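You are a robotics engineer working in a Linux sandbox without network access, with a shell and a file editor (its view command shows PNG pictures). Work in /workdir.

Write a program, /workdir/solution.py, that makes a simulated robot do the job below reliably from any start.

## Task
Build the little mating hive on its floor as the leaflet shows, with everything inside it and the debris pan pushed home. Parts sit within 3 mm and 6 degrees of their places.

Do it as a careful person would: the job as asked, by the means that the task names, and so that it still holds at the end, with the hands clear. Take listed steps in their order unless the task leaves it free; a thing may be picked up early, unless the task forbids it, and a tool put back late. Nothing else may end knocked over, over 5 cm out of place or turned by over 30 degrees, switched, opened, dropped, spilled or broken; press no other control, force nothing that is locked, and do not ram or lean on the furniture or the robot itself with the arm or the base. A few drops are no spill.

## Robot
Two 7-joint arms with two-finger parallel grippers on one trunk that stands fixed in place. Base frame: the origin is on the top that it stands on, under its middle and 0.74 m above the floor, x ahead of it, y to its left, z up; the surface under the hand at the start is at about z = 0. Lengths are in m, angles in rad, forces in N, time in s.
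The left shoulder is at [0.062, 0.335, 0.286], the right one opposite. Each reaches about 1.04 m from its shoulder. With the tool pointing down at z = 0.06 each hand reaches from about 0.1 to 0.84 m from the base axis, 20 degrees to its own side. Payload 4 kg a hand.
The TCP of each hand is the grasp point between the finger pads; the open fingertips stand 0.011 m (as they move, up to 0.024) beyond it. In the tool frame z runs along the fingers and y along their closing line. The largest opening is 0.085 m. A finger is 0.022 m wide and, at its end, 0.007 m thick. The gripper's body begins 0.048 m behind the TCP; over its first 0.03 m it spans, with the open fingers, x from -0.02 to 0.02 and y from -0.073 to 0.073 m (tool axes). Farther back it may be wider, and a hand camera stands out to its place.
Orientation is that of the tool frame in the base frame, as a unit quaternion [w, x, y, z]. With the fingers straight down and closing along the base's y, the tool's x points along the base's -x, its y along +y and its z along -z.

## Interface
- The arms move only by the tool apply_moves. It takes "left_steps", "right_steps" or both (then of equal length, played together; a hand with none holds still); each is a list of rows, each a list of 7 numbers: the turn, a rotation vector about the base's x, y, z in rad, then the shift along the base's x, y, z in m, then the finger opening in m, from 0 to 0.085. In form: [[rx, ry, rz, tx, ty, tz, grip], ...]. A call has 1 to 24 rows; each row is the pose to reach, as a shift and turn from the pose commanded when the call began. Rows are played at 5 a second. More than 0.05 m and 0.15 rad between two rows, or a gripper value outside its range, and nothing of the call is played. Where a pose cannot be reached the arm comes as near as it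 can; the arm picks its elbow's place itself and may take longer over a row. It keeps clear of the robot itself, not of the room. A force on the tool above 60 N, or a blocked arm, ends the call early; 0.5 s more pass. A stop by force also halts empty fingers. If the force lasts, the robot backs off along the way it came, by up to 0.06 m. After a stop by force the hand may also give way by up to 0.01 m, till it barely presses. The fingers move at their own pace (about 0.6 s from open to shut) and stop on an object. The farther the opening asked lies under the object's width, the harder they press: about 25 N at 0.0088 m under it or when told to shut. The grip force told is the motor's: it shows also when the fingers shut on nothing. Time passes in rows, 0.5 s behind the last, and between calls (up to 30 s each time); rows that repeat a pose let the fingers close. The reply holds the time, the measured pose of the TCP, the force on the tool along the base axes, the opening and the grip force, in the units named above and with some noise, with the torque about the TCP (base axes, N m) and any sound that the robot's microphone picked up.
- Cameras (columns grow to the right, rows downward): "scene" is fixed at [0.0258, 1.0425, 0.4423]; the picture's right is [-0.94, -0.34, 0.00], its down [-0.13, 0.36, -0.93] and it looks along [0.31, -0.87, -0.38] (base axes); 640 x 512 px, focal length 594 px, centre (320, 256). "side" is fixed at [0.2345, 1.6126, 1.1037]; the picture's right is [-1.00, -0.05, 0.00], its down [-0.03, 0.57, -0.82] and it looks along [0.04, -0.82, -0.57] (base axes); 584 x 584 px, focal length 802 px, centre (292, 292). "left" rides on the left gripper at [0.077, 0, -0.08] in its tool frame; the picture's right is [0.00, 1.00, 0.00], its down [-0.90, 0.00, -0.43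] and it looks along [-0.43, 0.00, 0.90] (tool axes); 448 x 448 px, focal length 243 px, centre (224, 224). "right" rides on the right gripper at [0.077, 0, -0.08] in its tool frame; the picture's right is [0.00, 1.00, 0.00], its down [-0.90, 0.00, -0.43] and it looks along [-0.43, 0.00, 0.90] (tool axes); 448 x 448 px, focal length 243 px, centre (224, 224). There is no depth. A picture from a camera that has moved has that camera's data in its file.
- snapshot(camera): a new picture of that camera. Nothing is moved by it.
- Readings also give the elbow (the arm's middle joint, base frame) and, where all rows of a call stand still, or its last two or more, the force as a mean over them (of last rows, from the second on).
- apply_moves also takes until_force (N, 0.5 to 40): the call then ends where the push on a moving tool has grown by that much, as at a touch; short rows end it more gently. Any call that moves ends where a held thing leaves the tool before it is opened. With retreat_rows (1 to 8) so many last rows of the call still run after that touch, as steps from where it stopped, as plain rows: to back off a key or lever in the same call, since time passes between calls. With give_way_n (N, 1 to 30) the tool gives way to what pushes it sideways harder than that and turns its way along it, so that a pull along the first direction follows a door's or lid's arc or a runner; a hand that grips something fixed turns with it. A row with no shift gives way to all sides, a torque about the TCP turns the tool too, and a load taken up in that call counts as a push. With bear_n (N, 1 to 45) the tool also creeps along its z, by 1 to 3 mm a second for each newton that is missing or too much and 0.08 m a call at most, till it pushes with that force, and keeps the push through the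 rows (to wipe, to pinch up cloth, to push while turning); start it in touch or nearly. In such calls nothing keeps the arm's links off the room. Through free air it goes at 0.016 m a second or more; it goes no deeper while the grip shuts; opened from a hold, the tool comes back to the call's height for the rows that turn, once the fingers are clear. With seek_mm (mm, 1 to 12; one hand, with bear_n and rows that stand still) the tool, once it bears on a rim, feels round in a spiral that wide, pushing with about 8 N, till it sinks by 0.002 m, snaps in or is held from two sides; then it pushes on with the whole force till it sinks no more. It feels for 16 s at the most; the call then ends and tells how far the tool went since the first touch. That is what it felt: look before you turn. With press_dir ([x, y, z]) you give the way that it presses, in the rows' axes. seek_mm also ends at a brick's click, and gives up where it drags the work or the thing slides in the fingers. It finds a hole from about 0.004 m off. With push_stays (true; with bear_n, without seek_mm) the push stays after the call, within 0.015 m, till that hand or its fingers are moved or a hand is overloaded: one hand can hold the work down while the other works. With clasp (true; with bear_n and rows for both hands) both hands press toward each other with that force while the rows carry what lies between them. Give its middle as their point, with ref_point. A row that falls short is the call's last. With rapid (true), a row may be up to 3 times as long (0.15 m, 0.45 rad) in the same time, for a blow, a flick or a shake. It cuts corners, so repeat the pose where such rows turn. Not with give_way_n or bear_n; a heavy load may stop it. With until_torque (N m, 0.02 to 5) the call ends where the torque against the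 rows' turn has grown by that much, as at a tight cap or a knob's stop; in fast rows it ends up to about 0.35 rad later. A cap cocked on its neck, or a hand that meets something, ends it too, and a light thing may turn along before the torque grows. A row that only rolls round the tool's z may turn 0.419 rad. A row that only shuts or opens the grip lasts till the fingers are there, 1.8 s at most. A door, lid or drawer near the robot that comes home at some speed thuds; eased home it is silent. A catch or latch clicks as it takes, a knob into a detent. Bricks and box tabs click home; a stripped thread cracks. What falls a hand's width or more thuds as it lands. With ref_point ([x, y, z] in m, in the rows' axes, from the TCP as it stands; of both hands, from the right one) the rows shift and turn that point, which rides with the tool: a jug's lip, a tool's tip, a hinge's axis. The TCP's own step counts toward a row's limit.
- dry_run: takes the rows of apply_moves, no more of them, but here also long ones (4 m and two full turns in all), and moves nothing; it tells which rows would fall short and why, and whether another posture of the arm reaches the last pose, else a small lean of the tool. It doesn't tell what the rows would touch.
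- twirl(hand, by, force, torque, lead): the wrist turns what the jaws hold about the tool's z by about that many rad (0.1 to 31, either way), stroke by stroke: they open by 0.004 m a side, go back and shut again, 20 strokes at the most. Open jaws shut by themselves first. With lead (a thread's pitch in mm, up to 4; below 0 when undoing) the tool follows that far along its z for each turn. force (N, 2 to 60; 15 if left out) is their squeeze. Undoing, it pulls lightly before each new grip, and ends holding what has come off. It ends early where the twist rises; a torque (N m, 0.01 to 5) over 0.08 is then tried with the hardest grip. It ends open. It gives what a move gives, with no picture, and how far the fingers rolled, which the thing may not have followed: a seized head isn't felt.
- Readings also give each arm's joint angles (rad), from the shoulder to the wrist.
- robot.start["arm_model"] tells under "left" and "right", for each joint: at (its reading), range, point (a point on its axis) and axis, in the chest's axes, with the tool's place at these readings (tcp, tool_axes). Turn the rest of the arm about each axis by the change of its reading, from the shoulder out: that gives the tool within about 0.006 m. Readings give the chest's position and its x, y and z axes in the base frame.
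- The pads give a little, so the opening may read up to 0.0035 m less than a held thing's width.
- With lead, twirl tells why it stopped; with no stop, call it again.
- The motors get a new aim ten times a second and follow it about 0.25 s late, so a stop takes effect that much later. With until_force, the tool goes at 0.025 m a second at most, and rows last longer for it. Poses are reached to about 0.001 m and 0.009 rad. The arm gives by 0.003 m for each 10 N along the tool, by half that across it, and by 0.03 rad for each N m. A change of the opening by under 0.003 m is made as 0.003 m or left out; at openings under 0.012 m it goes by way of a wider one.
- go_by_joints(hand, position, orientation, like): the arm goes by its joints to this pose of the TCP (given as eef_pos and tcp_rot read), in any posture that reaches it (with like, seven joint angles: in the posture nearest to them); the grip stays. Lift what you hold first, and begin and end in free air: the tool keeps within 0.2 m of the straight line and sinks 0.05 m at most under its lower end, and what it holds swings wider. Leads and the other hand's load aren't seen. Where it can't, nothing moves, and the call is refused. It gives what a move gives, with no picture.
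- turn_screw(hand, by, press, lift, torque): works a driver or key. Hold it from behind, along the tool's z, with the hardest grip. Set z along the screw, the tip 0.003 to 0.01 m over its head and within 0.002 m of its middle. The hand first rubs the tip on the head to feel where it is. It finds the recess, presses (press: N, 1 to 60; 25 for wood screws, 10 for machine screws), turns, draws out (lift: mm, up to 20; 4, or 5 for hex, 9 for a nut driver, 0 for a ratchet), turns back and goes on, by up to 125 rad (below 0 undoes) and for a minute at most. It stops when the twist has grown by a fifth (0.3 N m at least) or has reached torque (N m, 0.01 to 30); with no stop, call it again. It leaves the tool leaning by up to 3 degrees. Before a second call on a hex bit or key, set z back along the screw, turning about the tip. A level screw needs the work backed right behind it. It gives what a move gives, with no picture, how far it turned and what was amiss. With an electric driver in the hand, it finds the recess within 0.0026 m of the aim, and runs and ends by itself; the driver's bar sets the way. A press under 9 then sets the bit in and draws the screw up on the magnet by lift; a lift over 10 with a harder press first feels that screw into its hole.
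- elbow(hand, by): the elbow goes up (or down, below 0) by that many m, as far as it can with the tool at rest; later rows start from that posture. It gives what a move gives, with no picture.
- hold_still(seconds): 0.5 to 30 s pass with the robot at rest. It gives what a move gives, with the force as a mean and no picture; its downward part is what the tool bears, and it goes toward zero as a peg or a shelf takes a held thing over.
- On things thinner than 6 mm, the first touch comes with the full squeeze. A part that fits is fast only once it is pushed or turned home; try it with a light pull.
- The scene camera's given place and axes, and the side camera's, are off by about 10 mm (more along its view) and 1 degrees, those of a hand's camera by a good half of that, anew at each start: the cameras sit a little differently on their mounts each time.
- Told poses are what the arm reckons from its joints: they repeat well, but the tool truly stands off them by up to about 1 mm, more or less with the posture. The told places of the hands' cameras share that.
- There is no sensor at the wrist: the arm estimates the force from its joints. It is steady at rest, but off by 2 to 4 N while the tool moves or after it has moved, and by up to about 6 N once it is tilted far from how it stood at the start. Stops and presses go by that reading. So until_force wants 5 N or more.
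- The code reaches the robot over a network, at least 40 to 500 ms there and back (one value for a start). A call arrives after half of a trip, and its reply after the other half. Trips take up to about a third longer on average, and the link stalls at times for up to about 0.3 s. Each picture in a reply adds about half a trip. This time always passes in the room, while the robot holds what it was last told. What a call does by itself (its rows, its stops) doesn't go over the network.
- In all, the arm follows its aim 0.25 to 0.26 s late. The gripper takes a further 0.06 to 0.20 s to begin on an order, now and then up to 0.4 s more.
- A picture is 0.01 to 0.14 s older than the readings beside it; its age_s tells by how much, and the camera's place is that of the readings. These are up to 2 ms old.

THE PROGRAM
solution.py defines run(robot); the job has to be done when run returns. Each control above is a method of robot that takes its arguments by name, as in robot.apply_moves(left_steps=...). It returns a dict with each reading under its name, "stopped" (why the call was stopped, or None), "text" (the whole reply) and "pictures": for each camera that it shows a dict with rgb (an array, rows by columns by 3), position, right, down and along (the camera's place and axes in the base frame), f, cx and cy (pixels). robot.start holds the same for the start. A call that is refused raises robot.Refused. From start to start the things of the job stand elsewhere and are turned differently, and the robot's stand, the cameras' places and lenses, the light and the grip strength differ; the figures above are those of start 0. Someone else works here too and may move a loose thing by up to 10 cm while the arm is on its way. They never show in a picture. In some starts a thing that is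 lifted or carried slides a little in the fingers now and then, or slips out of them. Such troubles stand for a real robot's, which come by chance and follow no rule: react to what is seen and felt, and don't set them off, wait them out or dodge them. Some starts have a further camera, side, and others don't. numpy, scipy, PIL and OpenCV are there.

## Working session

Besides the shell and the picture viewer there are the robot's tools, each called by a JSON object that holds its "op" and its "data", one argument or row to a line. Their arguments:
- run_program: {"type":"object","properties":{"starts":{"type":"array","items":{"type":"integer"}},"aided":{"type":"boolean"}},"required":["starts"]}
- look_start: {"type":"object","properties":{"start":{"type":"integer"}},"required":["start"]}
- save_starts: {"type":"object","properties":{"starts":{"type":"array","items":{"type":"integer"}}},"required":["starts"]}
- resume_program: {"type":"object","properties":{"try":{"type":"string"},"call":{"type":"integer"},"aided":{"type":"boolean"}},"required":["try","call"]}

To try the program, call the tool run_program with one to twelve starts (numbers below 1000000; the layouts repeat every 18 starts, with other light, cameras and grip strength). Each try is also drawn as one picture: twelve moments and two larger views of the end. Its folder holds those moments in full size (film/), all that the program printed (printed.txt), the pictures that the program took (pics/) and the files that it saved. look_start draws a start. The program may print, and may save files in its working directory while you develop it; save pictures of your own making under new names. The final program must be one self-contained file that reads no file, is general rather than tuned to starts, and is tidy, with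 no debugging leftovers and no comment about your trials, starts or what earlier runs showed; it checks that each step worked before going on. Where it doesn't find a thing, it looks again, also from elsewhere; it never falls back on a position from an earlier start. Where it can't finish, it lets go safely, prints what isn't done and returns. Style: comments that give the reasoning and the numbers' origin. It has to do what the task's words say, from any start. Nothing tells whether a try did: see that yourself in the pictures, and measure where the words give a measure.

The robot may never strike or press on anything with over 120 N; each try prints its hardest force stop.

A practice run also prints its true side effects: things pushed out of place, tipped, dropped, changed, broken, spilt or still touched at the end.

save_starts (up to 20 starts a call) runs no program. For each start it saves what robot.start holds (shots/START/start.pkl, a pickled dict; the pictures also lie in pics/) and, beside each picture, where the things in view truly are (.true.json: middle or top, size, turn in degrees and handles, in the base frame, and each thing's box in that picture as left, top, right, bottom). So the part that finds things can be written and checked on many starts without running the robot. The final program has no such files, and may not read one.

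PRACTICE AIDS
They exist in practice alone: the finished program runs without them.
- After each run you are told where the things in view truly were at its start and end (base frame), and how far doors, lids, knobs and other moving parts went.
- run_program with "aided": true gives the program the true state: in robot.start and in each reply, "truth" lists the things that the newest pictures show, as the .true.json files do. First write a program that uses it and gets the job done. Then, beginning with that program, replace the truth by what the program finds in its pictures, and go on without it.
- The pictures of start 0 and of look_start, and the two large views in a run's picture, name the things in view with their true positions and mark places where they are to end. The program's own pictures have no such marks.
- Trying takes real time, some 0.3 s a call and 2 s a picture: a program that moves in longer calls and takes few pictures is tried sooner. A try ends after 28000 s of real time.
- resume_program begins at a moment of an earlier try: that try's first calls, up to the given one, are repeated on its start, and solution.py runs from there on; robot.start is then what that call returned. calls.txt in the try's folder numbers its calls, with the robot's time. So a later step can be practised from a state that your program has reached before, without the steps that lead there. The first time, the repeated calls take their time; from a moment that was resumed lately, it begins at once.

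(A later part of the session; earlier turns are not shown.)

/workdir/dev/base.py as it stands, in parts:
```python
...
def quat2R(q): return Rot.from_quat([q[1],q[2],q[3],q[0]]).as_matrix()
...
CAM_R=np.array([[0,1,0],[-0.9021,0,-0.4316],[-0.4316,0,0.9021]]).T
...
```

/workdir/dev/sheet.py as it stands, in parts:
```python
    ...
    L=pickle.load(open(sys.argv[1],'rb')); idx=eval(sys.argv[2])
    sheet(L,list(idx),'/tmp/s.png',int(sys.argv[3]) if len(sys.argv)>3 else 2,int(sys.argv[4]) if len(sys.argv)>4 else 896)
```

{"op": "run_program", "data": {
  "starts": [0,9,19],
  "aided": true
}}

```text
start 0: the program ran to its end; ended at 41 s after 26 calls; force stops 0; side effects: none; picture: runs/005_start0/film.png
truly, at the start (base frame, m): hive floor middle [0.215, 0.003, 0.067], turned -96.0 degrees; debris pan middle [0.434, -0.05, 0.014], turned -172.0 degrees; notched side wall middle [0.294, 0.271, 0.058], turned -73.0 degrees; notched side wall middle [0.336, 0.284, 0.058], turned -73.0 degrees; entrance wall middle [0.209, 0.245, 0.058], turned -73.0 degrees; end wall middle [0.252, 0.258, 0.058], turned -73.0 degrees; wax frame middle [0.268, -0.276, 0.051], turned -95.0 degrees; wax frame middle [0.272, -0.23, 0.051], turned -95.0 degrees; wax frame middle [0.276, -0.184, 0.051], turned -95.0 degrees; queen excluder middle [0.264, -0.322, 0.057], turned -95.0 degrees; feeder middle [0.419, -0.348, 0.04], turned -87.0 degrees; bee candy middle [0.148, -0.403, 0.017], turned 115.0 degrees; crown board middle [0.516, 0.369, 0.011], turned -78.0 degrees; queen cell middle [0.207, 0.49, 0.022], turned -45.0 degrees; entrance block middle [0.387, 0.61, 0.012], turned -5.0 degrees; hive roof middle [0.454, -0.533, 0.029], turned -177.0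 degrees
truly, at the end (base frame, m): hive floor middle [0.281, 0.002, 0.067], turned -95.0 degrees; debris pan middle [0.434, -0.05, 0.014], turned -172.0 degrees; notched side wall middle [0.294, 0.271, 0.058], turned -73.0 degrees; notched side wall middle [0.336, 0.284, 0.058], turned -73.0 degrees; entrance wall middle [0.209, 0.245, 0.058], turned -73.0 degrees; end wall middle [0.252, 0.258, 0.058], turned -73.0 degrees; wax frame middle [0.268, -0.276, 0.051], turned -95.0 degrees; wax frame middle [0.272, -0.23, 0.051], turned -95.0 degrees; wax frame middle [0.276, -0.184, 0.051], turned -95.0 degrees; queen excluder middle [0.264, -0.322, 0.057], turned -95.0 degrees; feeder middle [0.419, -0.348, 0.04], turned -87.0 degrees; bee candy middle [0.148, -0.403, 0.017], turned 115.0 degrees; crown board middle [0.516, 0.369, 0.011], turned -78.0 degrees; queen cell middle [0.207, 0.49, 0.022], turned -45.0 degrees; entrance block middle [0.387, 0.61, 0.012], turned -5.0 degrees; hive roof middle [0.454, -0.533, 0.029], turned -177.0 degrees
0.2 8.6 [([0.207, 0.49, 0.022], 0)]
0.15 10.3 [([0.207, 0.49, 0.022], 0)]
0.11 11.8 [([0.207, 0.49, 0.022], 0)]
short left [np.float64(0.207), np.float64(0.49), 0.08] 0.0191
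0.08 14.4 [([0.207, 0.49, 0.022], 0)]
short left [np.float64(0.207), np.float64(0.49), 0.06] 0.0381
0.06 15.8 [([0.207, 0.49, 0.022], 0)]
0.025 23.3 [-0.2, -0.6, 1.8]
0.005 [0.2636, -0.1145, 0.1101] [-2.0, -0.9, 0.3] [0.26, -0.1, -0.08]
0.01 [0.2684, -0.1143, 0.1101] [-2.8, -2.0, 0.2] [0.49, -0.13, 0.12]
0.03 [0.29, -0.1142, 0.1097] [-3.0, -0.7, 1.1] [0.33, -0.05, 0.14]
0.07 [0.3291, -0.1141, 0.1095] [-2.0, -1.1, -0.2] [0.13, -0.07, 0.2]

start 9: the program ran to its end; ended at 40 s after 26 calls; force stops 0; side effects: none; picture: runs/005_start9/film.png
truly, at the start (base frame, m): hive floor middle [0.213, 0.01, 0.067], turned 96.0 degrees; debris pan middle [0.403, -0.046, 0.014], turned -164.0 degrees; notched side wall middle [0.237, 0.291, 0.058], turned -92.0 degrees; notched side wall middle [0.281, 0.289, 0.058], turned -92.0 degrees; entrance wall middle [0.149, 0.294, 0.058], turned -92.0 degrees; end wall middle [0.193, 0.292, 0.058], turned -92.0 degrees; wax frame middle [0.236, -0.284, 0.051], turned -92.0 degrees; wax frame middle [0.238, -0.238, 0.051], turned -92.0 degrees; wax frame middle [0.239, -0.192, 0.051], turned -92.0 degrees; queen excluder middle [0.234, -0.33, 0.057], turned -92.0 degrees; feeder middle [0.433, -0.246, 0.04], turned -73.0 degrees; bee candy middle [0.377, -0.335, 0.017], turned -109.0 degrees; crown board middle [0.386, 0.548, 0.011], turned 142.0 degrees; queen cell middle [0.508, 0.377, 0.022], turned 67.0 degrees; entrance block middle [0.062, 0.43, 0.012], turned 21.0 degrees; hive roof middle [0.476, -0.514, 0.029], turned 137.0 degrees
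truly, at the end (base frame, m): hive floor middle [0.255, 0.004, 0.067], turned 96.0 degrees; debris pan middle [0.405, -0.046, 0.014], turned -165.0 degrees; notched side wall middle [0.237, 0.291, 0.058], turned -92.0 degrees; notched side wall middle [0.281, 0.289, 0.058], turned -92.0 degrees; entrance wall middle [0.149, 0.294, 0.058], turned -92.0 degrees; end wall middle [0.193, 0.292, 0.058], turned -92.0 degrees; wax frame middle [0.236, -0.284, 0.051], turned -92.0 degrees; wax frame middle [0.238, -0.238, 0.051], turned -92.0 degrees; wax frame middle [0.239, -0.192, 0.051], turned -92.0 degrees; queen excluder middle [0.234, -0.33, 0.057], turned -92.0 degrees; feeder middle [0.433, -0.246, 0.04], turned -73.0 degrees; bee candy middle [0.377, -0.335, 0.017], turned -109.0 degrees; crown board middle [0.386, 0.548, 0.011], turned 142.0 degrees; queen cell middle [0.508, 0.377, 0.022], turned 67.0 degrees; entrance block middle [0.062, 0.43, 0.012], turned 21.0 degrees; hive roof middle [0.476, -0.514, 0.029], turned 137.0 degrees
0.2 7.3 [([0.508, 0.377, 0.022], 0)]
0.15 9.4 [([0.508, 0.377, 0.022], 0)]
0.11 11.2 [([0.508, 0.377, 0.022], 0)]
0.08 13.1 [([0.508, 0.377, 0.022], 0)]
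0.06 14.9 [([0.508, 0.377, 0.022], 0)]
0.0251 36.4 [-1.0, -1.5, 5.1]
0.005 [0.2606, 0.1275, 0.1105] [-5.2, -1.0, 5.5] [-0.1, 0.12, -0.12]
0.01 [0.2671, 0.1284, 0.111] [-4.6, -0.2, 8.1] [0.06, 0.23, -0.18]
0.03 [0.2863, 0.1301, 0.1095] [-3.3, 5.2, 8.8] [0.21, 0.39, -0.17]
short left [0.32698604 0.12724005 0.11      ] 0.0041
0.07 [0.3288, 0.1242, 0.108] [-0.9, 0.5, 0.7] [0.0, 0.29, -0.29]

start 19: the program ran to its end; ended at 30 s after 26 calls; force stops 0; side effects: none; picture: runs/005_start19/film.png
truly, at the start (base frame, m): hive floor middle [0.243, 0.09, 0.067], turned 87.0 degrees; debris pan middle [0.448, 0.322, 0.014], turned -95.0 degrees; notched side wall middle [0.264, 0.388, 0.058], turned -94.0 degrees; notched side wall middle [0.308, 0.385, 0.058], turned -94.0 degrees; entrance wall middle [0.176, 0.394, 0.058], turned -94.0 degrees; end wall middle [0.22, 0.391, 0.058], turned -94.0 degrees; wax frame middle [0.231, -0.194, 0.051], turned -97.0 degrees; wax frame middle [0.237, -0.148, 0.051], turned -97.0 degrees; wax frame middle [0.243, -0.103, 0.051], turned -97.0 degrees; queen excluder middle [0.226, -0.24, 0.057], turned -97.0 degrees; feeder middle [0.404, -0.157, 0.04], turned -4.0 degrees; bee candy middle [0.026, -0.139, 0.017], turned 146.0 degrees; crown board middle [0.417, 0.634, 0.011], turned 85.0 degrees; queen cell middle [0.395, 0.429, 0.022], turned 115.0 degrees; entrance block middle [0.205, 0.581, 0.012], turned -60.0 degrees; hive roof middle [0.53, -0.422, 0.029], turned -108.0 degrees
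truly, at the end (base frame, m): hive floor middle [0.31, 0.092, 0.067], turned 87.0 degrees; debris pan middle [0.448, 0.322, 0.014], turned -95.0 degrees; notched side wall middle [0.264, 0.388, 0.058], turned -94.0 degrees; notched side wall middle [0.308, 0.385, 0.058], turned -94.0 degrees; entrance wall middle [0.176, 0.394, 0.058], turned -94.0 degrees; end wall middle [0.22, 0.391, 0.058], turned -94.0 degrees; wax frame middle [0.231, -0.194, 0.051], turned -97.0 degrees; wax frame middle [0.237, -0.148, 0.051], turned -97.0 degrees; wax frame middle [0.243, -0.103, 0.051], turned -97.0 degrees; queen excluder middle [0.226, -0.24, 0.057], turned -97.0 degrees; feeder middle [0.404, -0.157, 0.04], turned -4.0 degrees; bee candy middle [0.026, -0.139, 0.017], turned 146.0 degrees; crown board middle [0.417, 0.634, 0.011], turned 85.0 degrees; queen cell middle [0.395, 0.429, 0.022], turned 115.0 degrees; entrance block middle [0.205, 0.581, 0.012], turned -60.0 degrees; hive roof middle [0.53, -0.422, 0.029], turned -108.0 degrees
0.2 7.4 [([0.395, 0.429, 0.022], 0)]
0.15 8.5 [([0.395, 0.429, 0.022], 0)]
0.11 9.4 [([0.395, 0.429, 0.022], 0)]
0.08 10.2 [([0.395, 0.429, 0.022], 0)]
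0.06 11.1 [([0.395, 0.429, 0.022], 0)]
0.0249 26.4 [0.4, -0.3, -1.0]
0.005 [0.3096, 0.1991, 0.1099] [-2.9, 1.7, 3.1] [-0.24, -0.35, -0.13]
0.01 [0.3147, 0.1989, 0.1097] [-0.5, 0.2, 0.0] [-0.21, -0.14, -0.31]
0.03 [0.3358, 0.1988, 0.1106] [2.4, -0.1, 0.5] [-0.1, 0.25, -0.36]
0.07 [0.3749, 0.1993, 0.1096] [0.4, 0.9, -0.9] [-0.14, -0.13, -0.25]
```

```bash
cd /workdir; cat > /tmp/t.py <<'E'
import pickle,numpy as np,sys
sys.path.insert(0,'dev')
from base import *
np.set_printoptions(precision=4,suppress=True,linewidth=200)
L=pickle.load(open('runs/004_start1/log.pkl','rb'))
for l in L[::3]:
    p,R=l['pose']; c=l['pic']
    Rc=np.array([c['right'],c['down'],c['along']]).T
    print(l['hand'],R.T@(c['position']-p),Rot.from_matrix((R.T@Rc)@CAM_R.T).as_rotvec(),c['age_s'])
for s in range(6):
    d=pickle.load(open(f'shots/{s}/start.pkl','rb'))
    for h in('left','right'):
        c=d['pictures'][h]; p=np.array(d[h+'_eef_pos']); R=quat2R(d[h+'_tcp_rot']); m=d['arm_model'][h]
        Rc=np.array([c['right'],c['down'],c['along']]).T
        print(s,h,R.T@(c['position']-p),Rot.from_matrix((R.T@Rc)@CAM_R.T).as_rotvec(), np.array(m['tcp'])+d['chest position']-p, np.array(m['at'])-d[h+'_joint angles'])
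# home geometry
for s in range(3):
  d=pickle.load(open(f'shots/{s}/start.pkl','rb'))
  for h in('left','right'):
    m=d['arm_model'][h]; ax=np.array(m['axis']); pt=np.array(m['point']); tcp=np.array(m['tcp']); Rt=np.array(m['tool_axes']).T
    for i in range(7):
        Rr=Rot.from_rotvec(-m['at'][i]*ax[i]/np.linalg.norm(ax[i])).as_matrix()
        o=pt[i].copy(); ax[i+1:]=ax[i+1:]@Rr.T; pt[i+1:]=(pt[i+1:]-o)@Rr.T+o; tcp=Rr@(tcp-o)+o; Rt=Rr@Rt
    if s==0: print(np.c_[ax,pt])
    print(h,tcp,Rt.ravel())
E
python3 /tmp/t.py; cat runs/005_start9/calls.txt | head -30
```

```text
left [ 0.0775  0.0001 -0.0802] [0.0023 0.0019 0.0002] 0.038
left [ 0.0763 -0.0004 -0.0804] [-0.002   0.0007  0.0011] 0.02
left [ 0.076  -0.0002 -0.0795] [-0.001  0.001  0.001] 0.036
left [ 0.0772  0.0003 -0.0802] [ 0.0005  0.0012 -0.001 ] 0.033
left [ 0.0765 -0.0001 -0.0803] [ 0.0007  0.0016 -0.0003] 0.036
left [ 0.0765 -0.0009 -0.0802] [-0.0005  0.001  -0.0025] 0.026
left [ 0.0764 -0.0001 -0.0801] [-0.0015  0.0024  0.0005] 0.031
left [ 0.0766 -0.0001 -0.0804] [-0.0008  0.0022  0.0011] 0.02
left [ 0.0769  0.0011 -0.0802] [ 0.0029 -0.0004  0.0009] 0.042
left [ 0.0771  0.0002 -0.0805] [ 0.0007  0.0031 -0.0019] 0.028
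left [ 0.0764 -0.0003 -0.0798] [ 0.0001 -0.0002  0.0033] 0.029
right [ 0.0758 -0.0006 -0.0808] [-0.0011  0.0057  0.0001] 0.027
right [ 0.0754 -0.0009 -0.0804] [0.0007 0.0026 0.001 ] 0.044
right [ 0.0776  0.0014 -0.0809] [ 0.0021  0.0013 -0.0022] 0.031
right [ 0.0776  0.0012 -0.0808] [ 0.0011  0.0005 -0.0012] 0.04
right [ 0.0757  0.0001 -0.0802] [0.0005 0.0028 0.0007] 0.03
right [ 0.0752  0.0003 -0.0804] [-0.0008  0.0031  0.0012] 0.046
0 left [ 0.0775  0.0003 -0.0803] [-0.0015  0.0004  0.0011] [-0.0001 -0.0003  0.0005] [ 0.0001  0.0006  0.0014  0.      0.0007  0.0001 -0.0008]
0 right [ 0.0758  0.0009 -0.0806] [-0.0018 -0.0004  0.0008] [ 0.     -0.0001  0.0003] [ 0.0003 -0.0005 -0.0011 -0.0001  0.0007  0.0001 -0.0006]
1 left [ 0.0775  0.0004 -0.0804] [0.0019 0.0028 0.0005] [-0.0001  0.      0.0001] [-0.0005 -0.0005 -0.0001 -0.0002 -0.0005  0.0004  0.0006]
1 right [ 0.0767  0.0014 -0.0807] [0.0006 0.0011 0.0006] [0.     0.     0.0002] [-0.0008  0.0007  0.0001  0.0007 -0.0003  0.0012  0.0005]
2 left [ 0.0766 -0.0002 -0.0803] [ 0.0009  0.0021 -0.0006] [-0.0002  0.      0.0002] [-0.0004 -0.0004 -0.0001 -0.      0.0009 -0.0005  0.0007]
2 right [ 0.0766 -0.0012 -0.0808] [0.0001 0.003  0.0006] [-0.0002  0.      0.0002] [-0.0008  0.0007  0.0005 -0.0001 -0.0004  0.     -0.0007]
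3 left [ 0.0772  0.     -0.0803] [-0.0004  0.0025  0.0007] [ 0.0002 -0.0003  0.    ] [ 0.0009 -0.0007 -0.0003  0.0007 -0.0007  0.0003  0.0004]
3 right [ 0.0773  0.001  -0.0807] [-0.      0.0015  0.0001] [-0.0002 -0.0004  0.0002] [-0.0006 -0.0002 -0.0005 -0.0004  0.0001  0.0003  0.001 ]
4 left [ 0.0765  0.0001 -0.0804] [-0.0014  0.0027  0.0009] [-0.0001  0.      0.    ] [-0.0002  0.0008 -0.0001 -0.0007  0.0005 -0.0003  0.0008]
4 right [ 0.0766 -0.0014 -0.0807] [-0.0008  0.003   0.0007] [ 0.0001 -0.     -0.0001] [-0.     -0.0005  0.0003 -0.0006 -0.0004 -0.0002  0.0012]
5 left [ 0.0771  0.0003 -0.0803] [-0.0011  0.0018  0.001 ] [ 0.0001 -0.0001  0.0001] [ 0.0014  0.001  -0.0001  0.0012 -0.0004 -0.0012  0.0012]
5 right [ 0.0763  0.0005 -0.0803] [-0.0012  0.0009 -0.0006] [0.0001 0.0002 0.    ] [ 0.0003 -0.      0.0006  0.0004  0.0003 -0.0007  0.0006]
[[ 0.      0.     -1.      0.06    0.33   -0.1283]
 [ 0.      1.      0.      0.06    0.3354 -0.    ]
 [-0.0001 -0.      1.0001  0.06    0.3418  0.2105]
 [ 0.0001  1.      0.      0.06    0.3354  0.4208]
 [-0.0001 -0.      1.      0.06    0.329   0.6293]
 [ 0.0002  1.0001  0.0001  0.06    0.3288  0.7352]
 [-0.      0.      1.      0.06    0.3287  0.9026]]
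left [0.06   0.3287 1.0447] [-1.     -0.0002 -0.      0.0002 -1.      0.     -0.      0.      1.    ]
[[ 0.      0.      1.      0.06   -0.33   -0.1283]
 [ 0.      1.      0.      0.06   -0.3354  0.    ]
 [ 0.     -0.     -1.      0.06   -0.3418  0.2104]
 [ 0.0001  1.     -0.      0.06   -0.3354  0.4208]
 [ 0.0001 -0.     -1.      0.0599 -0.329   0.6292]
 [ 0.      1.     -0.      0.0599 -0.3289  0.7351]
 [ 0.     -0.     -1.      0.0599 -0.3286  0.9026]]
right [ 0.0599 -0.3286  1.0446] [-1. -0. -0.  0. -1.  0. -0.  0.  1.]
left [0.0602 0.3287 1.0448] [-1.      0.     -0.      0.     -1.     -0.0001 -0.     -0.0001  1.    ]
right [ 0.0598 -0.3287  1.0446] [-1.     -0.0001 -0.0001  0.     -1.     -0.0002 -0.0001 -0.0002  1.    ]
left [0.06   0.3287 1.0446] [-1.     -0.0001  0.0001  0.0001 -1.      0.0001  0.0001  0.0001  1.    ]
right [ 0.0601 -0.3287  1.0447] [-1.     -0.0001  0.0001  0.0001 -1.      0.0001  0.0001  0.0001  1.    ]
1 2.1 s apply_moves
2 5.0 s apply_moves
3 7.3 s apply_moves
4 7.7 s snapshot
5 9.4 s apply_moves
6 9.8 s snapshot
7 11.2 s apply_moves
8 11.7 s snapshot
9 13.1 s apply_moves
10 13.6 s snapshot
11 14.9 s apply_moves
12 15.3 s snapshot
13 17.9 s apply_moves
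14 20.6 s apply_moves
15 22.6 s apply_moves
16 23.0 s snapshot
17 24.9 s apply_moves
18 26.8 s hold_still
19 27.9 s apply_moves
20 29.5 s apply_moves
21 31.2 s apply_moves
22 34.0 s apply_moves
23 34.4 s snapshot
24 36.0 s apply_moves
25 37.9 s hold_still
26 39.9 s apply_moves
```

```bash
cd /workdir; mkdir -p src; cat > src/a_geometry.py <<'E'
import itertools
import math

import cv2
import numpy as np
from scipy import ndimage
from scipy.spatial.transform import Rotation

# ----------------------------------------------------------------------------
# Poses.  A pose is a 4 x 4 matrix; lengths are in metres, angles in radians.
# ----------------------------------------------------------------------------
MM = 0.001
EX, EY, EZ = np.eye(3)
HANDS = ("left", "right")


def unit(v):
    v = np.asarray(v, float)
    return v / np.linalg.norm(v, axis=-1, keepdims=True)


def turn(vector):
    """The rotation matrix of a rotation vector."""
    return cv2.Rodrigues(np.asarray(vector, float))[0]


def turn_of(rotation):
    """The rotation vector of a rotation matrix."""
    return Rotation.from_matrix(rotation[:3, :3]).as_rotvec()


def pose(place=(0, 0, 0), rotation=None):
    out = np.eye(4)
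    out[:3, 3] = place
    if rotation is not None:
        out[:3, :3] = rotation
    return out


def flat(x, y, yaw=0.0, z=0.0):
    """The pose of an upright thing."""
    return pose((x, y, z), turn(EZ * yaw))


def inverse(T):
    return pose(-T[:3, :3].T @ T[:3, 3], T[:3, :3].T)


def carry(T, points):
    """The points of a thing that stands at T."""
    return points @ T[:3, :3].T + T[:3, 3]


def shifted(T, by):
    """T moved along the outer axes."""
    return pose(T[:3, 3] + by, T[:3, :3])


def nudge(step):
    """The small motion [turn, shift] as a pose."""
    return pose(step[3:], turn(step[:3]))


def yaw_of(T):
    return math.atan2(T[1, 0], T[0, 0])


def wrap(angle):
    return (angle + np.pi) % (2 * np.pi) - np.pi


def apart(A, B):
    """The distance and the angle between two poses."""
    cosine = (np.trace(A[:3, :3].T @ B[:3, :3]) - 1) / 2
    return np.linalg.norm(A[:3, 3] - B[:3, 3]), math.acos(min(1.0, max(-1.0, cosine)))


def between(A, B, share):
    """The pose that lies this share of the straight way from A to B."""
    way = turn_of(B[:3, :3] @ A[:3, :3].T)
    return pose(A[:3, 3] + share * (B[:3, 3] - A[:3, 3]), turn(share * way) @ A[:3, :3])


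E
cat > dev/meas.py <<'E'
"""offline measuring: parametric boxes + camera mounts + poses by edge fit"""
import sys,pickle,numpy as np,cv2
sys.path.insert(0,'/workdir/src'); sys.path.insert(0,'/workdir/dev')
from a_geometry import *
from base import quat2R
np.set_printoptions(precision=4,suppress=True,linewidth=200)
MOUNT=pose((0.0767,0,-0.0803),turn([0,0.0018,0])@Rotation.from_matrix(np.array([[0,1,0],[-0.9021,0,-0.4316],[-0.4316,0,0.9021]]).T).as_matrix())
class View:
    def __init__(s,l,key=''):
        c=l['pic']; s.rgb=c['rgb']; s.f=c['f']; s.hand=key+l['hand']; s.tag=l['tag']
        s.told=pose(c['position'],Rotation.from_matrix(np.array([c['right'],c['down'],c['along']]).T).as_matrix())
        s.tool=pose(*l['pose']); s.T=s.told.copy(); s.c=223.5; s.truth=l.get('truth')
        g=cv2.GaussianBlur(s.rgb.astype(np.float32),(0,0),0.6)
        s.gx=cv2.Scharr(g,-1,1,0)/32; s.gy=cv2.Scharr(g,-1,0,1)/32
        s.lum=cv2.GaussianBlur(g.mean(2),(0,0),1.5)
    def proj(s,X):
        Y=carry(inverse(s.T),X); z=np.maximum(Y[:,2:],1e-3); return Y[:,:2]/z*s.f+s.c, Y[:,2]
def edges(boxes,cyl,step=0.002):
    """returns idx(kind,prim), frac, tangent"""
    B=np.array(boxes,float).reshape(-1,3,2); out=[]
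    def inside(P):
        r=((P[:,None,:]>B[None,:,:,0])&(P[:,None,:]<B[None,:,:,1])).all(2).any(1) if len(B) else np.zeros(len(P),bool)
        for cx,cy,rad,z0,z1 in cyl:
            if rad>0: r|=(np.hypot(P[:,0]-cx,P[:,1]-cy)<rad)&(P[:,2]>z0)&(P[:,2]<z1)
        return r
    for i,b in enumerate(B):
        for a in range(3):
            u,v=[k for k in range(3) if k!=a]; Ln=b[a,1]-b[a,0]
            if Ln<0.0025: continue
            n=max(1,int(Ln/step)); t=(np.arange(n)+.5)/n
            for fu in(0,1):
                for fv in (0,1):
                    fr=np.zeros((n,3)); fr[:,a]=t; fr[:,u]=fu; fr[:,v]=fv
                    P=b[:,0]+fr*(b[:,1]-b[:,0]); cnt=0
                    for su in(-1,1):
                        for sv in(-1,1):
                            e=np.zeros(3); e[u]=su*1e-4; e[v]=sv*1e-4; cnt=cnt+inside(P+e)
                    ok=(cnt==1)|(cnt==3)
                    if b[2,1]-b[2,0]==0: ok[:]=True
                    for f_ in fr[ok]: out.append([0,i,*f_,*np.eye(3)[a]])
    for i,(cx,cy,r,z0,z1) in enumerate(cyl):
        n=max(12,int(2*np.pi*abs(r)/step*1.5))
        for a in np.arange(n)*2*np.pi/n:
            for fz in ((0,1) if r>0 else (1,)): out.append([1,i,np.cos(a),np.sin(a),fz,-np.sin(a),np.cos(a),0])
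    return np.array(out)
def sil(cyl,eye,step=0.002):
    out=[]
    for i,(cx,cy,r,z0,z1) in enumerate(cyl):
        d=np.hypot(eye[0]-cx,eye[1]-cy)
        if r<=0 or d<r*1.5: continue
        a0=np.arctan2(eye[1]-cy,eye[0]-cx); n=max(1,int((z1-z0)/step))
        for sg in(-1,1):
            a=a0+sg*np.arccos(r/d)
            for t in (np.arange(n)+.5)/n: out.append([1,i,np.cos(a),np.sin(a),t,0,0,1])
    return np.array(out).reshape(-1,8)
def points(E,boxes,cyl):
    P=np.zeros((len(E),3)); k=E[:,0]==0; i=E[:,1].astype(int)
    if k.any():
        B=np.array(boxes,float).reshape(-1,3,2)[i[k]]; P[k]=B[:,:,0]+E[k,2:5]*(B[:,:,1]-B[:,:,0])
    k=~k
    if k.any():
        C=np.array(cyl,float)[i[k]]; P[k,:2]=C[:,:2]+E[k,2:4]*abs(C[:,2:3]); P[k,2]=C[:,3]+E[k,4]*(C[:,4]-C[:,3])
    return P
def hidden(eye,X,T,boxes,cyl):
    Ti=inverse(T); e=carry(Ti,eye[None])[0]; P=carry(Ti,X); D=P-e; h=np.zeros(len(X),bool)
    Ln=np.linalg.norm(D,axis=1); D=np.where(abs(D)<1e-9,1e-9,D)
    for b in np.array(boxes,float).reshape(-1,3,2):
        if b[2,1]==b[2,0]: continue
        t0=(b[:,0]+1e-4-e)/D; t1=(b[:,1]-1e-4-e)/D
        a=np.minimum(t0,t1).max(1); c=np.maximum(t0,t1).min(1)
        h|=(a<c)&(c>0)&(a<1)
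    for cx,cy,r,z0,z1 in cyl:
        if r<=0: continue
        o=e[:2]-[cx,cy]; A=(D[:,:2]**2).sum(1); Bq=D[:,:2]@o; disc=Bq**2-A*(o@o-(r-2e-4)**2); s=np.sqrt(np.maximum(disc,0))
        t0=(z0+1e-4-e[2])/D[:,2]; t1=(z1-1e-4-e[2])/D[:,2]
        a=np.maximum((-Bq-s)/A,np.minimum(t0,t1)); c=np.minimum((-Bq+s)/A,np.maximum(t0,t1))
        h|=(disc>0)&(a<c)&(c>0)&(a<1)
    return h
def fingermask(views):
    ims=np.array([v.rgb.max(2) for v in views]); m=(np.percentile(ims,40,axis=0)<45)|(np.std(ims.astype(float),0)<0); m[:250]=0
    m=cv2.morphologyEx(m.astype(np.uint8),cv2.MORPH_CLOSE,np.ones((15,15)))
    return cv2.dilate(m,np.ones((13,13)))>0
def search(v,uv,n,R):
    t=np.arange(-R-1,R+1.01,0.5); mx=(uv[:,:1]+n[:,:1]*t).astype(np.float32); my=(uv[:,1:]+n[:,1:]*t).astype(np.float32)
    gx=cv2.remap(v.gx,mx,my,cv2.INTER_CUBIC); gy=cv2.remap(v.gy,mx,my,cv2.INTER_CUBIC); lum=cv2.remap(v.lum,mx,my,cv2.INTER_LINEAR)
    d=np.sqrt(((gx*n[:,None,:1]+gy*n[:,None,1:])**2).mean(2)); c=np.sqrt(((gy*n[:,None,:1]-gx*n[:,None,1:])**2).mean(2))
    st=(d-1.5*c)/(0.03*lum+1.5)
    pk=(d[:,1:-1]>=d[:,:-2])&(d[:,1:-1]>d[:,2:])&(st[:,1:-1]>0.7)
    w=np.where(pk,np.minimum(st[:,1:-1],4)**.5*np.exp(-.5*(t[1:-1]/(R*.6))**2),0); j=w.argmax(1)+1; i=np.arange(len(uv))
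    den=d[i,j-1]-2*d[i,j]+d[i,j+1]; off=t[j]+0.25*(d[i,j-1]-d[i,j+1])/np.minimum(den,-1e-6)
    return off,w.max(1)>0,np.minimum(st[i,j],4)/4
class Obj:
    def __init__(s,name,fn,T,dof=(2,3,4)): s.name=name; s.fn=fn; s.T=T; s.dof=list(dof)
def visible(v,o,objs,D,mask,maxd=0.4):
    b,c=o.fn(D); eye=v.T[:3,3]
    if np.linalg.norm(eye-o.T[:3,3])>maxd: return None
    E=np.vstack([o.E,sil(c,carry(inverse(o.T),eye[None])[0])]); X=carry(o.T,points(E,b,c)); uv,z=v.proj(X)
    ok=(z>0.05)&(uv>4).all(1)&(uv<443).all(1); E,X,uv=E[ok],X[ok],uv[ok]
    ok=~mask[uv[:,1].astype(int),uv[:,0].astype(int)]; E,X,uv=E[ok],X[ok],uv[ok]
    if len(E)<5: return None
    for p in objs:
        if p.key==o.key and len(X): ok=~hidden(eye,X,p.T,*p.fn(D)); E,X,uv=E[ok],X[ok],uv[ok]
    if len(E)<5: return None
    t=v.proj(X+E[:,5:]@o.T[:3,:3].T*1e-3)[0]-uv; ln=np.linalg.norm(t,axis=1); ok=ln>0.15
    n=np.c_[-t[:,1],t[:,0]]/ln[:,None]
    return E[ok],X[ok],uv[ok],n[ok]
def fit(views,objs,D,free,mounts,masks,Rs,viewprior=(0.0015,0.0005),verbose=True,fitf=False):
    hands=sorted(mounts)
    for R in Rs:
        for o in objs: o.E=edges(*o.fn(D))
        io={}; k=0
        for o in objs: io[id(o)]=k; k+=len(o.dof)
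        ih={h:k+6*i for i,h in enumerate(hands)}; k+=6*len(hands); iv=k; k+=6*len(views); idm=k; k+=len(free); kf=k; k+=1
        H=np.zeros((k,k)); g=np.zeros(k); res=[]
        for vi,v in enumerate(views):
            if not hasattr(v,'d'): v.d=np.zeros(6)
            v.T=v.told@nudge(mounts[v.hand]+v.d)
            for o in objs:
                if o.key!=v.key: continue
                r=visible(v,o,objs,D,masks[v.hand])
                if r is None: continue
                E,X,uv,n=r
                if len(E)<5: continue
                off,ok,w=search(v,uv,n,R); E,X,n,off,w=E[ok],X[ok],n[ok],off[ok],w[ok]
                if len(E)<5: continue
                w=w/(1+(off/(R*.3))**2)*0.1
                Y=carry(inverse(v.T),X); dY=np.c_[n,-(n*Y[:,:2]).sum(1)/Y[:,2]]*v.f/Y[:,2:]
                Jc=-np.c_[np.cross(Y,dY),dY]; dP=dY@v.T[:3,:3].T@o.T[:3,:3]; P=carry(inverse(o.T),X)
                Jo=np.c_[np.cross(P,dP),dP][:,o.dof]; Jd=np.zeros((len(E),len(free)))
                for j,nm in enumerate(free):
                    if nm.split('_')[0]!=o.name: continue
                    D2=dict(D); D2[nm]+=0.01; Jd[:,j]=((points(E,*o.fn(D2))-P)*dP).sum(1)*100
                J=np.c_[Jo,Jc,Jc,Jd,(n*Y[:,:2]).sum(1)/Y[:,2]*fitf]; idx=np.r_[io[id(o)]+np.arange(len(o.dof)),ih[v.hand]+np.arange(6),iv+6*vi+np.arange(6),idm+np.arange(len(free)),kf]
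                H[np.ix_(idx,idx)]+=(J.T*w)@J; g[idx]+=(J.T*w)@off; res.append(off)
            pw=1/np.repeat(viewprior,3)**2*0.1; ii=iv+6*vi+np.arange(6); H[ii,ii]+=pw; g[ii]-=pw*v.d
        dg=np.full(k,1e2); dg[idm:]=0.3; H+=np.diag(dg); x=np.linalg.solve(H,g)
        for o in objs:
            st=np.zeros(6); st[o.dof]=x[io[id(o)]:io[id(o)]+len(o.dof)]; o.T=o.T@nudge(st)
        for h in hands: mounts[h]=mounts[h]+x[ih[h]:ih[h]+6]
        for vi,v in enumerate(views): v.d=v.d+x[iv+6*vi:iv+6*vi+6]; v.T=v.told@nudge(mounts[v.hand]+v.d); v.f+=x[kf]
        for j,nm in enumerate(free): D[nm]+=x[idm+j]
        res=np.concatenate(res)
        if verbose: print(R,len(res),'mad %.3f'%np.median(abs(res)),'f',views[0].f,{h:(m*1000).round(1).tolist() for h,m in mounts.items()})
def overlay(v,objs,D,mask,box=None,sc=4):
    im=cv2.resize(v.rgb,None,fx=sc,fy=sc,interpolation=cv2.INTER_CUBIC); im=(255*(im/255.)**0.75).astype(np.uint8)
    for o in objs:
        if o.key!=v.key: continue
        o.E=edges(*o.fn(D)); r=visible(v,o,objs,D,mask,0.6)
        if r is None: continue
        for p in r[2]: cv2.circle(im,tuple(int(round(x)) for x in (p+.5)*sc-.5),1,(0,255,255),-1)
    if box: im=im[box[1]*sc:box[3]*sc,box[0]*sc:box[2]*sc]
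    return im
def ortho(v,T,xr,yr,res=0.0001,grid=0.005,plane='xy',at=0):
    xs=np.arange(xr[0],xr[1],res); ys=np.arange(yr[1],yr[0],-res); A,B=np.meshgrid(xs,ys); P=np.full(A.shape+(3,),float(at))
    P[...,'xyz'.index(plane[0])]=A; P[...,'xyz'.index(plane[1])]=B
    uv,z=v.proj(carry(T,P.reshape(-1,3))); uv=uv.reshape(A.shape+(2,)).astype(np.float32)
    im=cv2.remap(v.rgb,uv[...,0],uv[...,1],cv2.INTER_CUBIC); im=(255*(im/max(100,im.max()))**0.7).astype(np.uint8); o=im.copy()
    for x in np.arange(np.ceil(xr[0]/grid),xr[1]/grid)*grid:
        u=int(round((x-xr[0])/res)); cv2.line(o,(u,0),(u,9999),(0,255,255),1)
        if round(x/grid)%2==0: cv2.putText(im,'%g'%round(x*1000),(u+1,12),0,0.4,(255,255,255)); cv2.putText(o,'%g'%round(x*1000),(u+1,12),0,0.4,(255,255,255))
    for y in np.arange(np.ceil(yr[0]/grid),yr[1]/grid)*grid:
        u=int(round((yr[1]-y)/res)); cv2.line(o,(0,u),(9999,u),(0,255,255),1)
        if round(y/grid)%2==0: cv2.putText(im,'%g'%round(y*1000),(1,u-1),0,0.4,(255,255,255)); cv2.putText(o,'%g'%round(y*1000),(1,u-1),0,0.4,(255,255,255))
    return cv2.addWeighted(im,0.75,o,0.25,0)
def save(ims,cols=2,name='/tmp/s.png'):
    h=max(i.shape[0] for i in ims); w=max(i.shape[1] for i in ims); rows=(len(ims)+cols-1)//cols
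    W=np.zeros((rows*(h+4),cols*(w+4),3),np.uint8)
    for k,i in enumerate(ims): y,x=(k//cols)*(h+4),(k%cols)*(w+4); W[y:y+i.shape[0],x:x+i.shape[1]]=i
    cv2.imwrite(name,W[...,::-1])
def mm(boxes,cyl=()): return np.array(boxes,float).reshape(-1,6)*1e-3,np.array(cyl,float).reshape(-1,5)*1e-3
E
cat > /tmp/m1.py <<'E'
import sys; sys.path.insert(0,'/workdir/dev')
from meas import *
L=pickle.load(open('runs/004_start1/log.pkl','rb'))
views=[View(l) for l in L]
for v in views: v.key=''
masks={h:fingermask([v for v in views if v.hand==h]) for h in HANDS}
D=dict(crown_t=6.)
fn=dict(crown=lambda D:mm([[-107,107,-67,67,0,D['crown_t']]]),end=lambda D:mm([[-48.5,48.5,-4,4,0,100]]),side=lambda D:mm([[-88.5,88.5,-4,4,0,90],[20,88.5,-4,4,90,100]]),
 block=lambda D:mm([[-6,6,-25,25,0,24]]),feeder=lambda D:mm([[-22.5,22.5,-45,45,0,80]]),candy=lambda D:mm([[-16,16,-36,36,0,34]]),frame=lambda D:mm([[-9,9,-62,62,77,85]]))
r=np.radians
objs=[Obj('crown',fn['crown'],flat(.417,.634,r(85))),Obj('end',fn['end'],flat(.22,.391,r(-94),.008)),Obj('end',fn['end'],flat(.176,.394,r(-94),.008)),
Obj('side',fn['side'],flat(.264,.388,r(-94),.008)),Obj('side',fn['side'],flat(.308,.385,r(-94),.008)),Obj('block',fn['block'],flat(.205,.581,r(-60))),Obj('feeder',fn['feeder'],flat(.404,-.157,r(-4))),Obj('candy',fn['candy'],flat(.026,-.139,r(146))),
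Obj('frame',fn['frame'],flat(.231,-.194,r(-97),.008)),Obj('frame',fn['frame'],flat(.237,-.148,r(-97),.008)),Obj('frame',fn['frame'],flat(.243,-.103,r(-97),.008))]
for o in objs: o.key=''; o.dof=[]
mounts={h:np.zeros(6) for h in HANDS}
fit(views,objs,D,[],mounts,masks,[12,12,10,8,6,5,4],viewprior=(1e-5,1e-5))
for o in objs: o.dof=[2,3,4]
fit(views,objs,D,['crown_t'],mounts,masks,[4,3,3,2,2],viewprior=(1e-5,1e-5))
fit(views,objs,D,['crown_t'],mounts,masks,[3,2,2,2])
print(D)
for o in objs: print(o.name,o.T[:3,3],np.degrees(yaw_of(o.T)))
save([overlay(views[i],objs,D,masks[views[i].hand],sc=2) for i in (17,20,23,38)])
pickle.dump((mounts,[v.d for v in views]),open('/tmp/cal004.pkl','wb'))
E
time python3 /tmp/m1.py
```

```text
12 25735 mad 2.485 f 242.6 {'left': [-3.5, -2.0, 2.6, -1.8, -1.1, 0.2], 'right': [1.4, 2.7, 2.9, -2.3, -0.9, -2.4]}
12 26398 mad 1.453 f 242.6 {'left': [-3.9, 0.5, 3.6, -3.9, -1.5, 0.3], 'right': [4.6, 5.0, 5.2, -3.7, -0.8, -3.6]}
10 26477 mad 0.838 f 242.6 {'left': [-2.9, 1.4, 3.6, -4.6, -1.3, 0.2], 'right': [6.5, 4.9, 6.4, -4.0, -0.6, -4.2]}
8 26344 mad 0.628 f 242.6 {'left': [-2.2, 1.5, 3.3, -4.8, -1.2, 0.2], 'right': [7.4, 4.0, 7.1, -4.0, -0.4, -4.5]}
6 26029 mad 0.586 f 242.6 {'left': [-1.8, 1.4, 3.0, -4.8, -1.1, 0.2], 'right': [7.7, 3.5, 7.6, -4.0, -0.4, -4.8]}
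5 25795 mad 0.567 f 242.6 {'left': [-1.5, 1.2, 2.7, -4.7, -1.1, 0.2], 'right': [7.9, 3.3, 7.9, -4.0, -0.4, -4.9]}
4 25558 mad 0.551 f 242.6 {'left': [-1.3, 1.3, 2.5, -4.8, -1.0, 0.2], 'right': [8.1, 3.3, 8.3, -4.0, -0.3, -4.9]}
4 25540 mad 0.548 f 242.6 {'left': [-0.8, 0.6, 2.6, -4.6, -0.8, 0.3], 'right': [7.8, 1.6, 9.0, -3.6, -0.3, -4.9]}
3 25236 mad 0.470 f 242.6 {'left': [-0.7, 0.2, 2.7, -4.5, -0.7, 0.3], 'right': [8.1, 1.1, 9.2, -3.5, -0.2, -4.9]}
3 25261 mad 0.460 f 242.6 {'left': [-0.6, -0.1, 2.8, -4.5, -0.7, 0.3], 'right': [8.2, 0.8, 9.2, -3.4, -0.1, -5.0]}
2 24729 mad 0.442 f 242.6 {'left': [-0.4, -0.4, 2.8, -4.4, -0.6, 0.2], 'right': [8.7, 0.8, 9.4, -3.4, -0.1, -4.9]}
2 24709 mad 0.436 f 242.6 {'left': [-0.3, -0.6, 2.9, -4.3, -0.6, 0.2], 'right': [9.0, 0.8, 9.5, -3.4, 0.0, -4.9]}
3 25235 mad 0.447 f 242.6 {'left': [0.6, -0.6, 2.3, -4.2, -0.2, -0.1], 'right': [7.9, -0.6, 7.3, -2.9, 0.1, -6.2]}
2 24761 mad 0.261 f 242.6 {'left': [0.9, -0.7, 2.0, -4.2, -0.1, -0.2], 'right': [7.3, -0.9, 7.1, -2.8, 0.0, -6.3]}
2 24802 mad 0.239 f 242.6 {'left': [1.0, -0.7, 2.0, -4.1, -0.1, -0.2], 'right': [7.1, -0.9, 7.0, -2.7, -0.0, -6.4]}
2 24785 mad 0.229 f 242.6 {'left': [1.1, -0.8, 1.9, -4.1, -0.1, -0.2], 'right': [7.0, -0.9, 7.0, -2.7, -0.1, -6.4]}
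{'crown_t': np.float64(5.929353225360959)}
crown [0.4164 0.6342 0.    ] 84.78867960493506
end [0.2189 0.3905 0.008 ] -94.04212994079609
end [0.1748 0.3937 0.008 ] -93.97491373891009
side [0.2632 0.3876 0.008 ] -94.04774881407387
side [0.3073 0.3845 0.008 ] -93.99736432916175
block [0.2033 0.5817 0.    ] -60.52544355157282
feeder [ 0.4045 -0.1562  0.    ] -3.8703052050712317
candy [ 0.025  -0.1381  0.    ] 145.49500777208422
frame [ 0.2312 -0.1937  0.008 ] -97.103340255789
frame [ 0.2369 -0.1477  0.008 ] -97.08337317629211
frame [ 0.2425 -0.1019  0.008 ] -96.98942192119593/workdir/dev/meas.py:89: RuntimeWarning: invalid value encountered in sqrt
  w=np.where(pk,np.minimum(st[:,1:-1],4)**.5*np.exp(-.5*(t[1:-1]/(R*.6))**2),0); j=w.argmax(1)+1; i=np.arange(len(uv))

real	0m11.829s
user	0m10.875s
sys	0m0.848s
```

View /tmp/s.png

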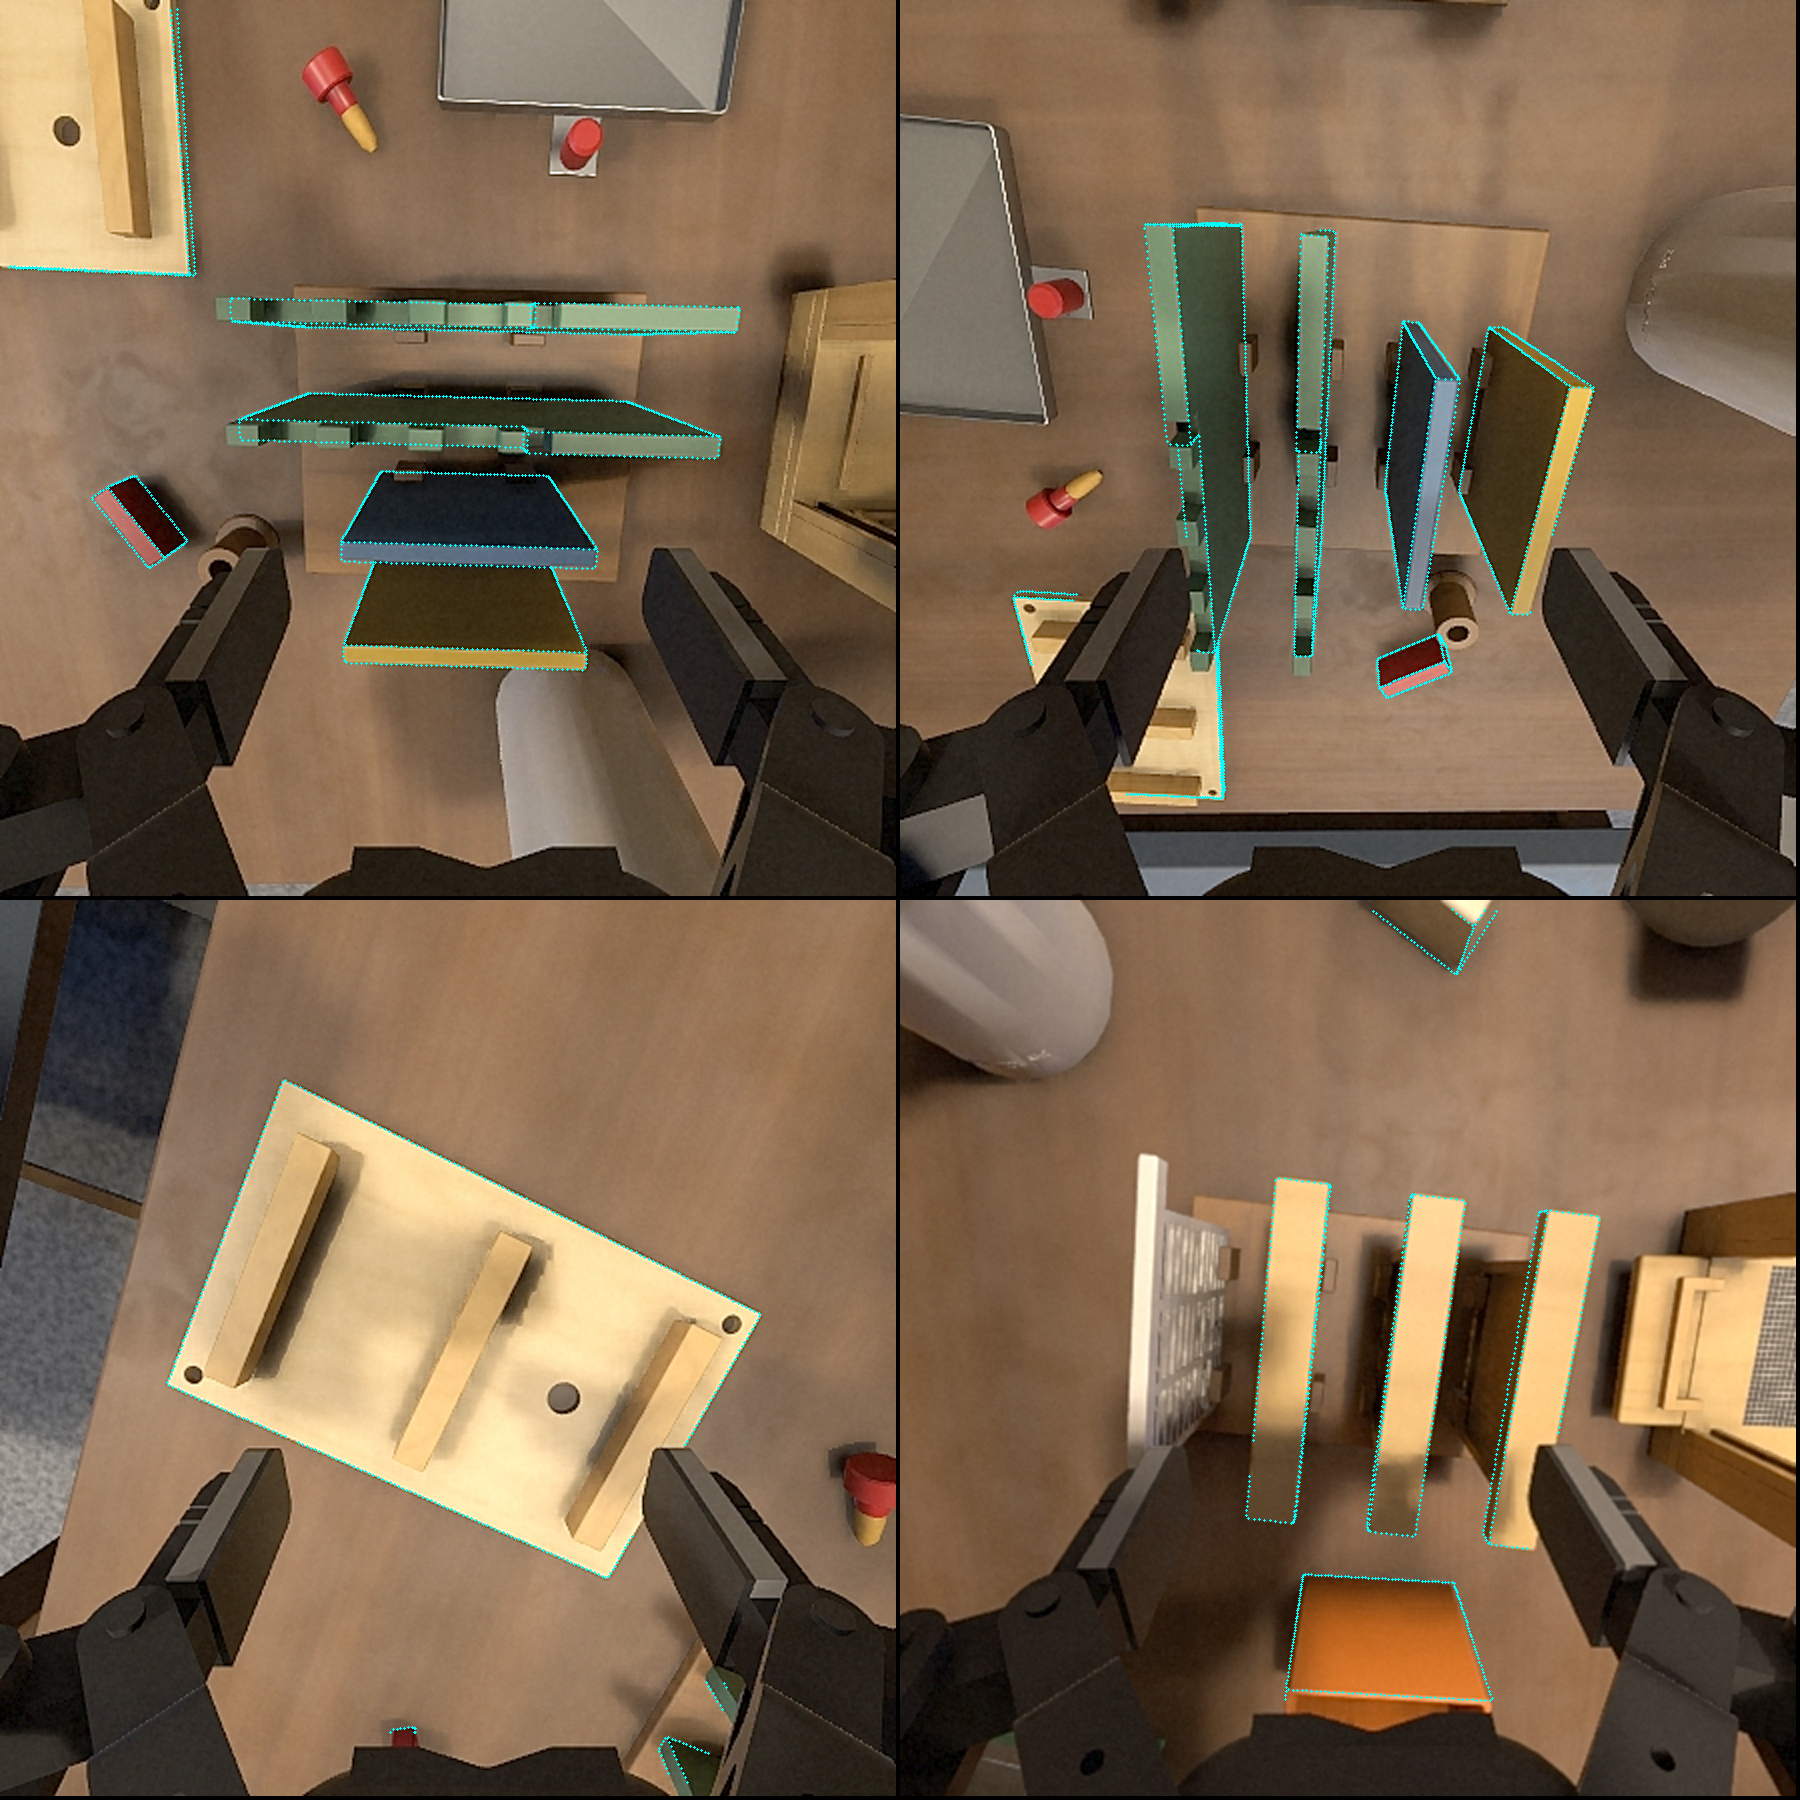

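```bash
cd /workdir; cat > /tmp/m2.py <<'E'
import sys; sys.path.insert(0,'/workdir/dev')
import warnings; warnings.simplefilter('ignore')
from meas import *
L=pickle.load(open('runs/004_start1/log.pkl','rb'))
views=[View(l) for l in L]
mounts,ds=pickle.load(open('/tmp/cal004.pkl','rb'))
for v,d in zip(views,ds): v.key=''; v.d=d; v.T=v.told@nudge(mounts[v.hand]+d)
masks={h:fingermask([v for v in views if v.hand==h]) for h in HANDS}
r=np.radians
F=flat(.243,.09,r(87))@flat(.0165,0)
E
cat /tmp/m2.py - > /tmp/m3.py <<'E'
save([ortho(views[0],F,(-.15,.12),(-.075,.075),res=0.00015,at=0.024),ortho(views[4],F,(-.15,.12),(-.005,.14),res=0.00015,plane='xz',at=-0.067)],1)
E
python3 /tmp/m3.py
```

```text
(no output)
```

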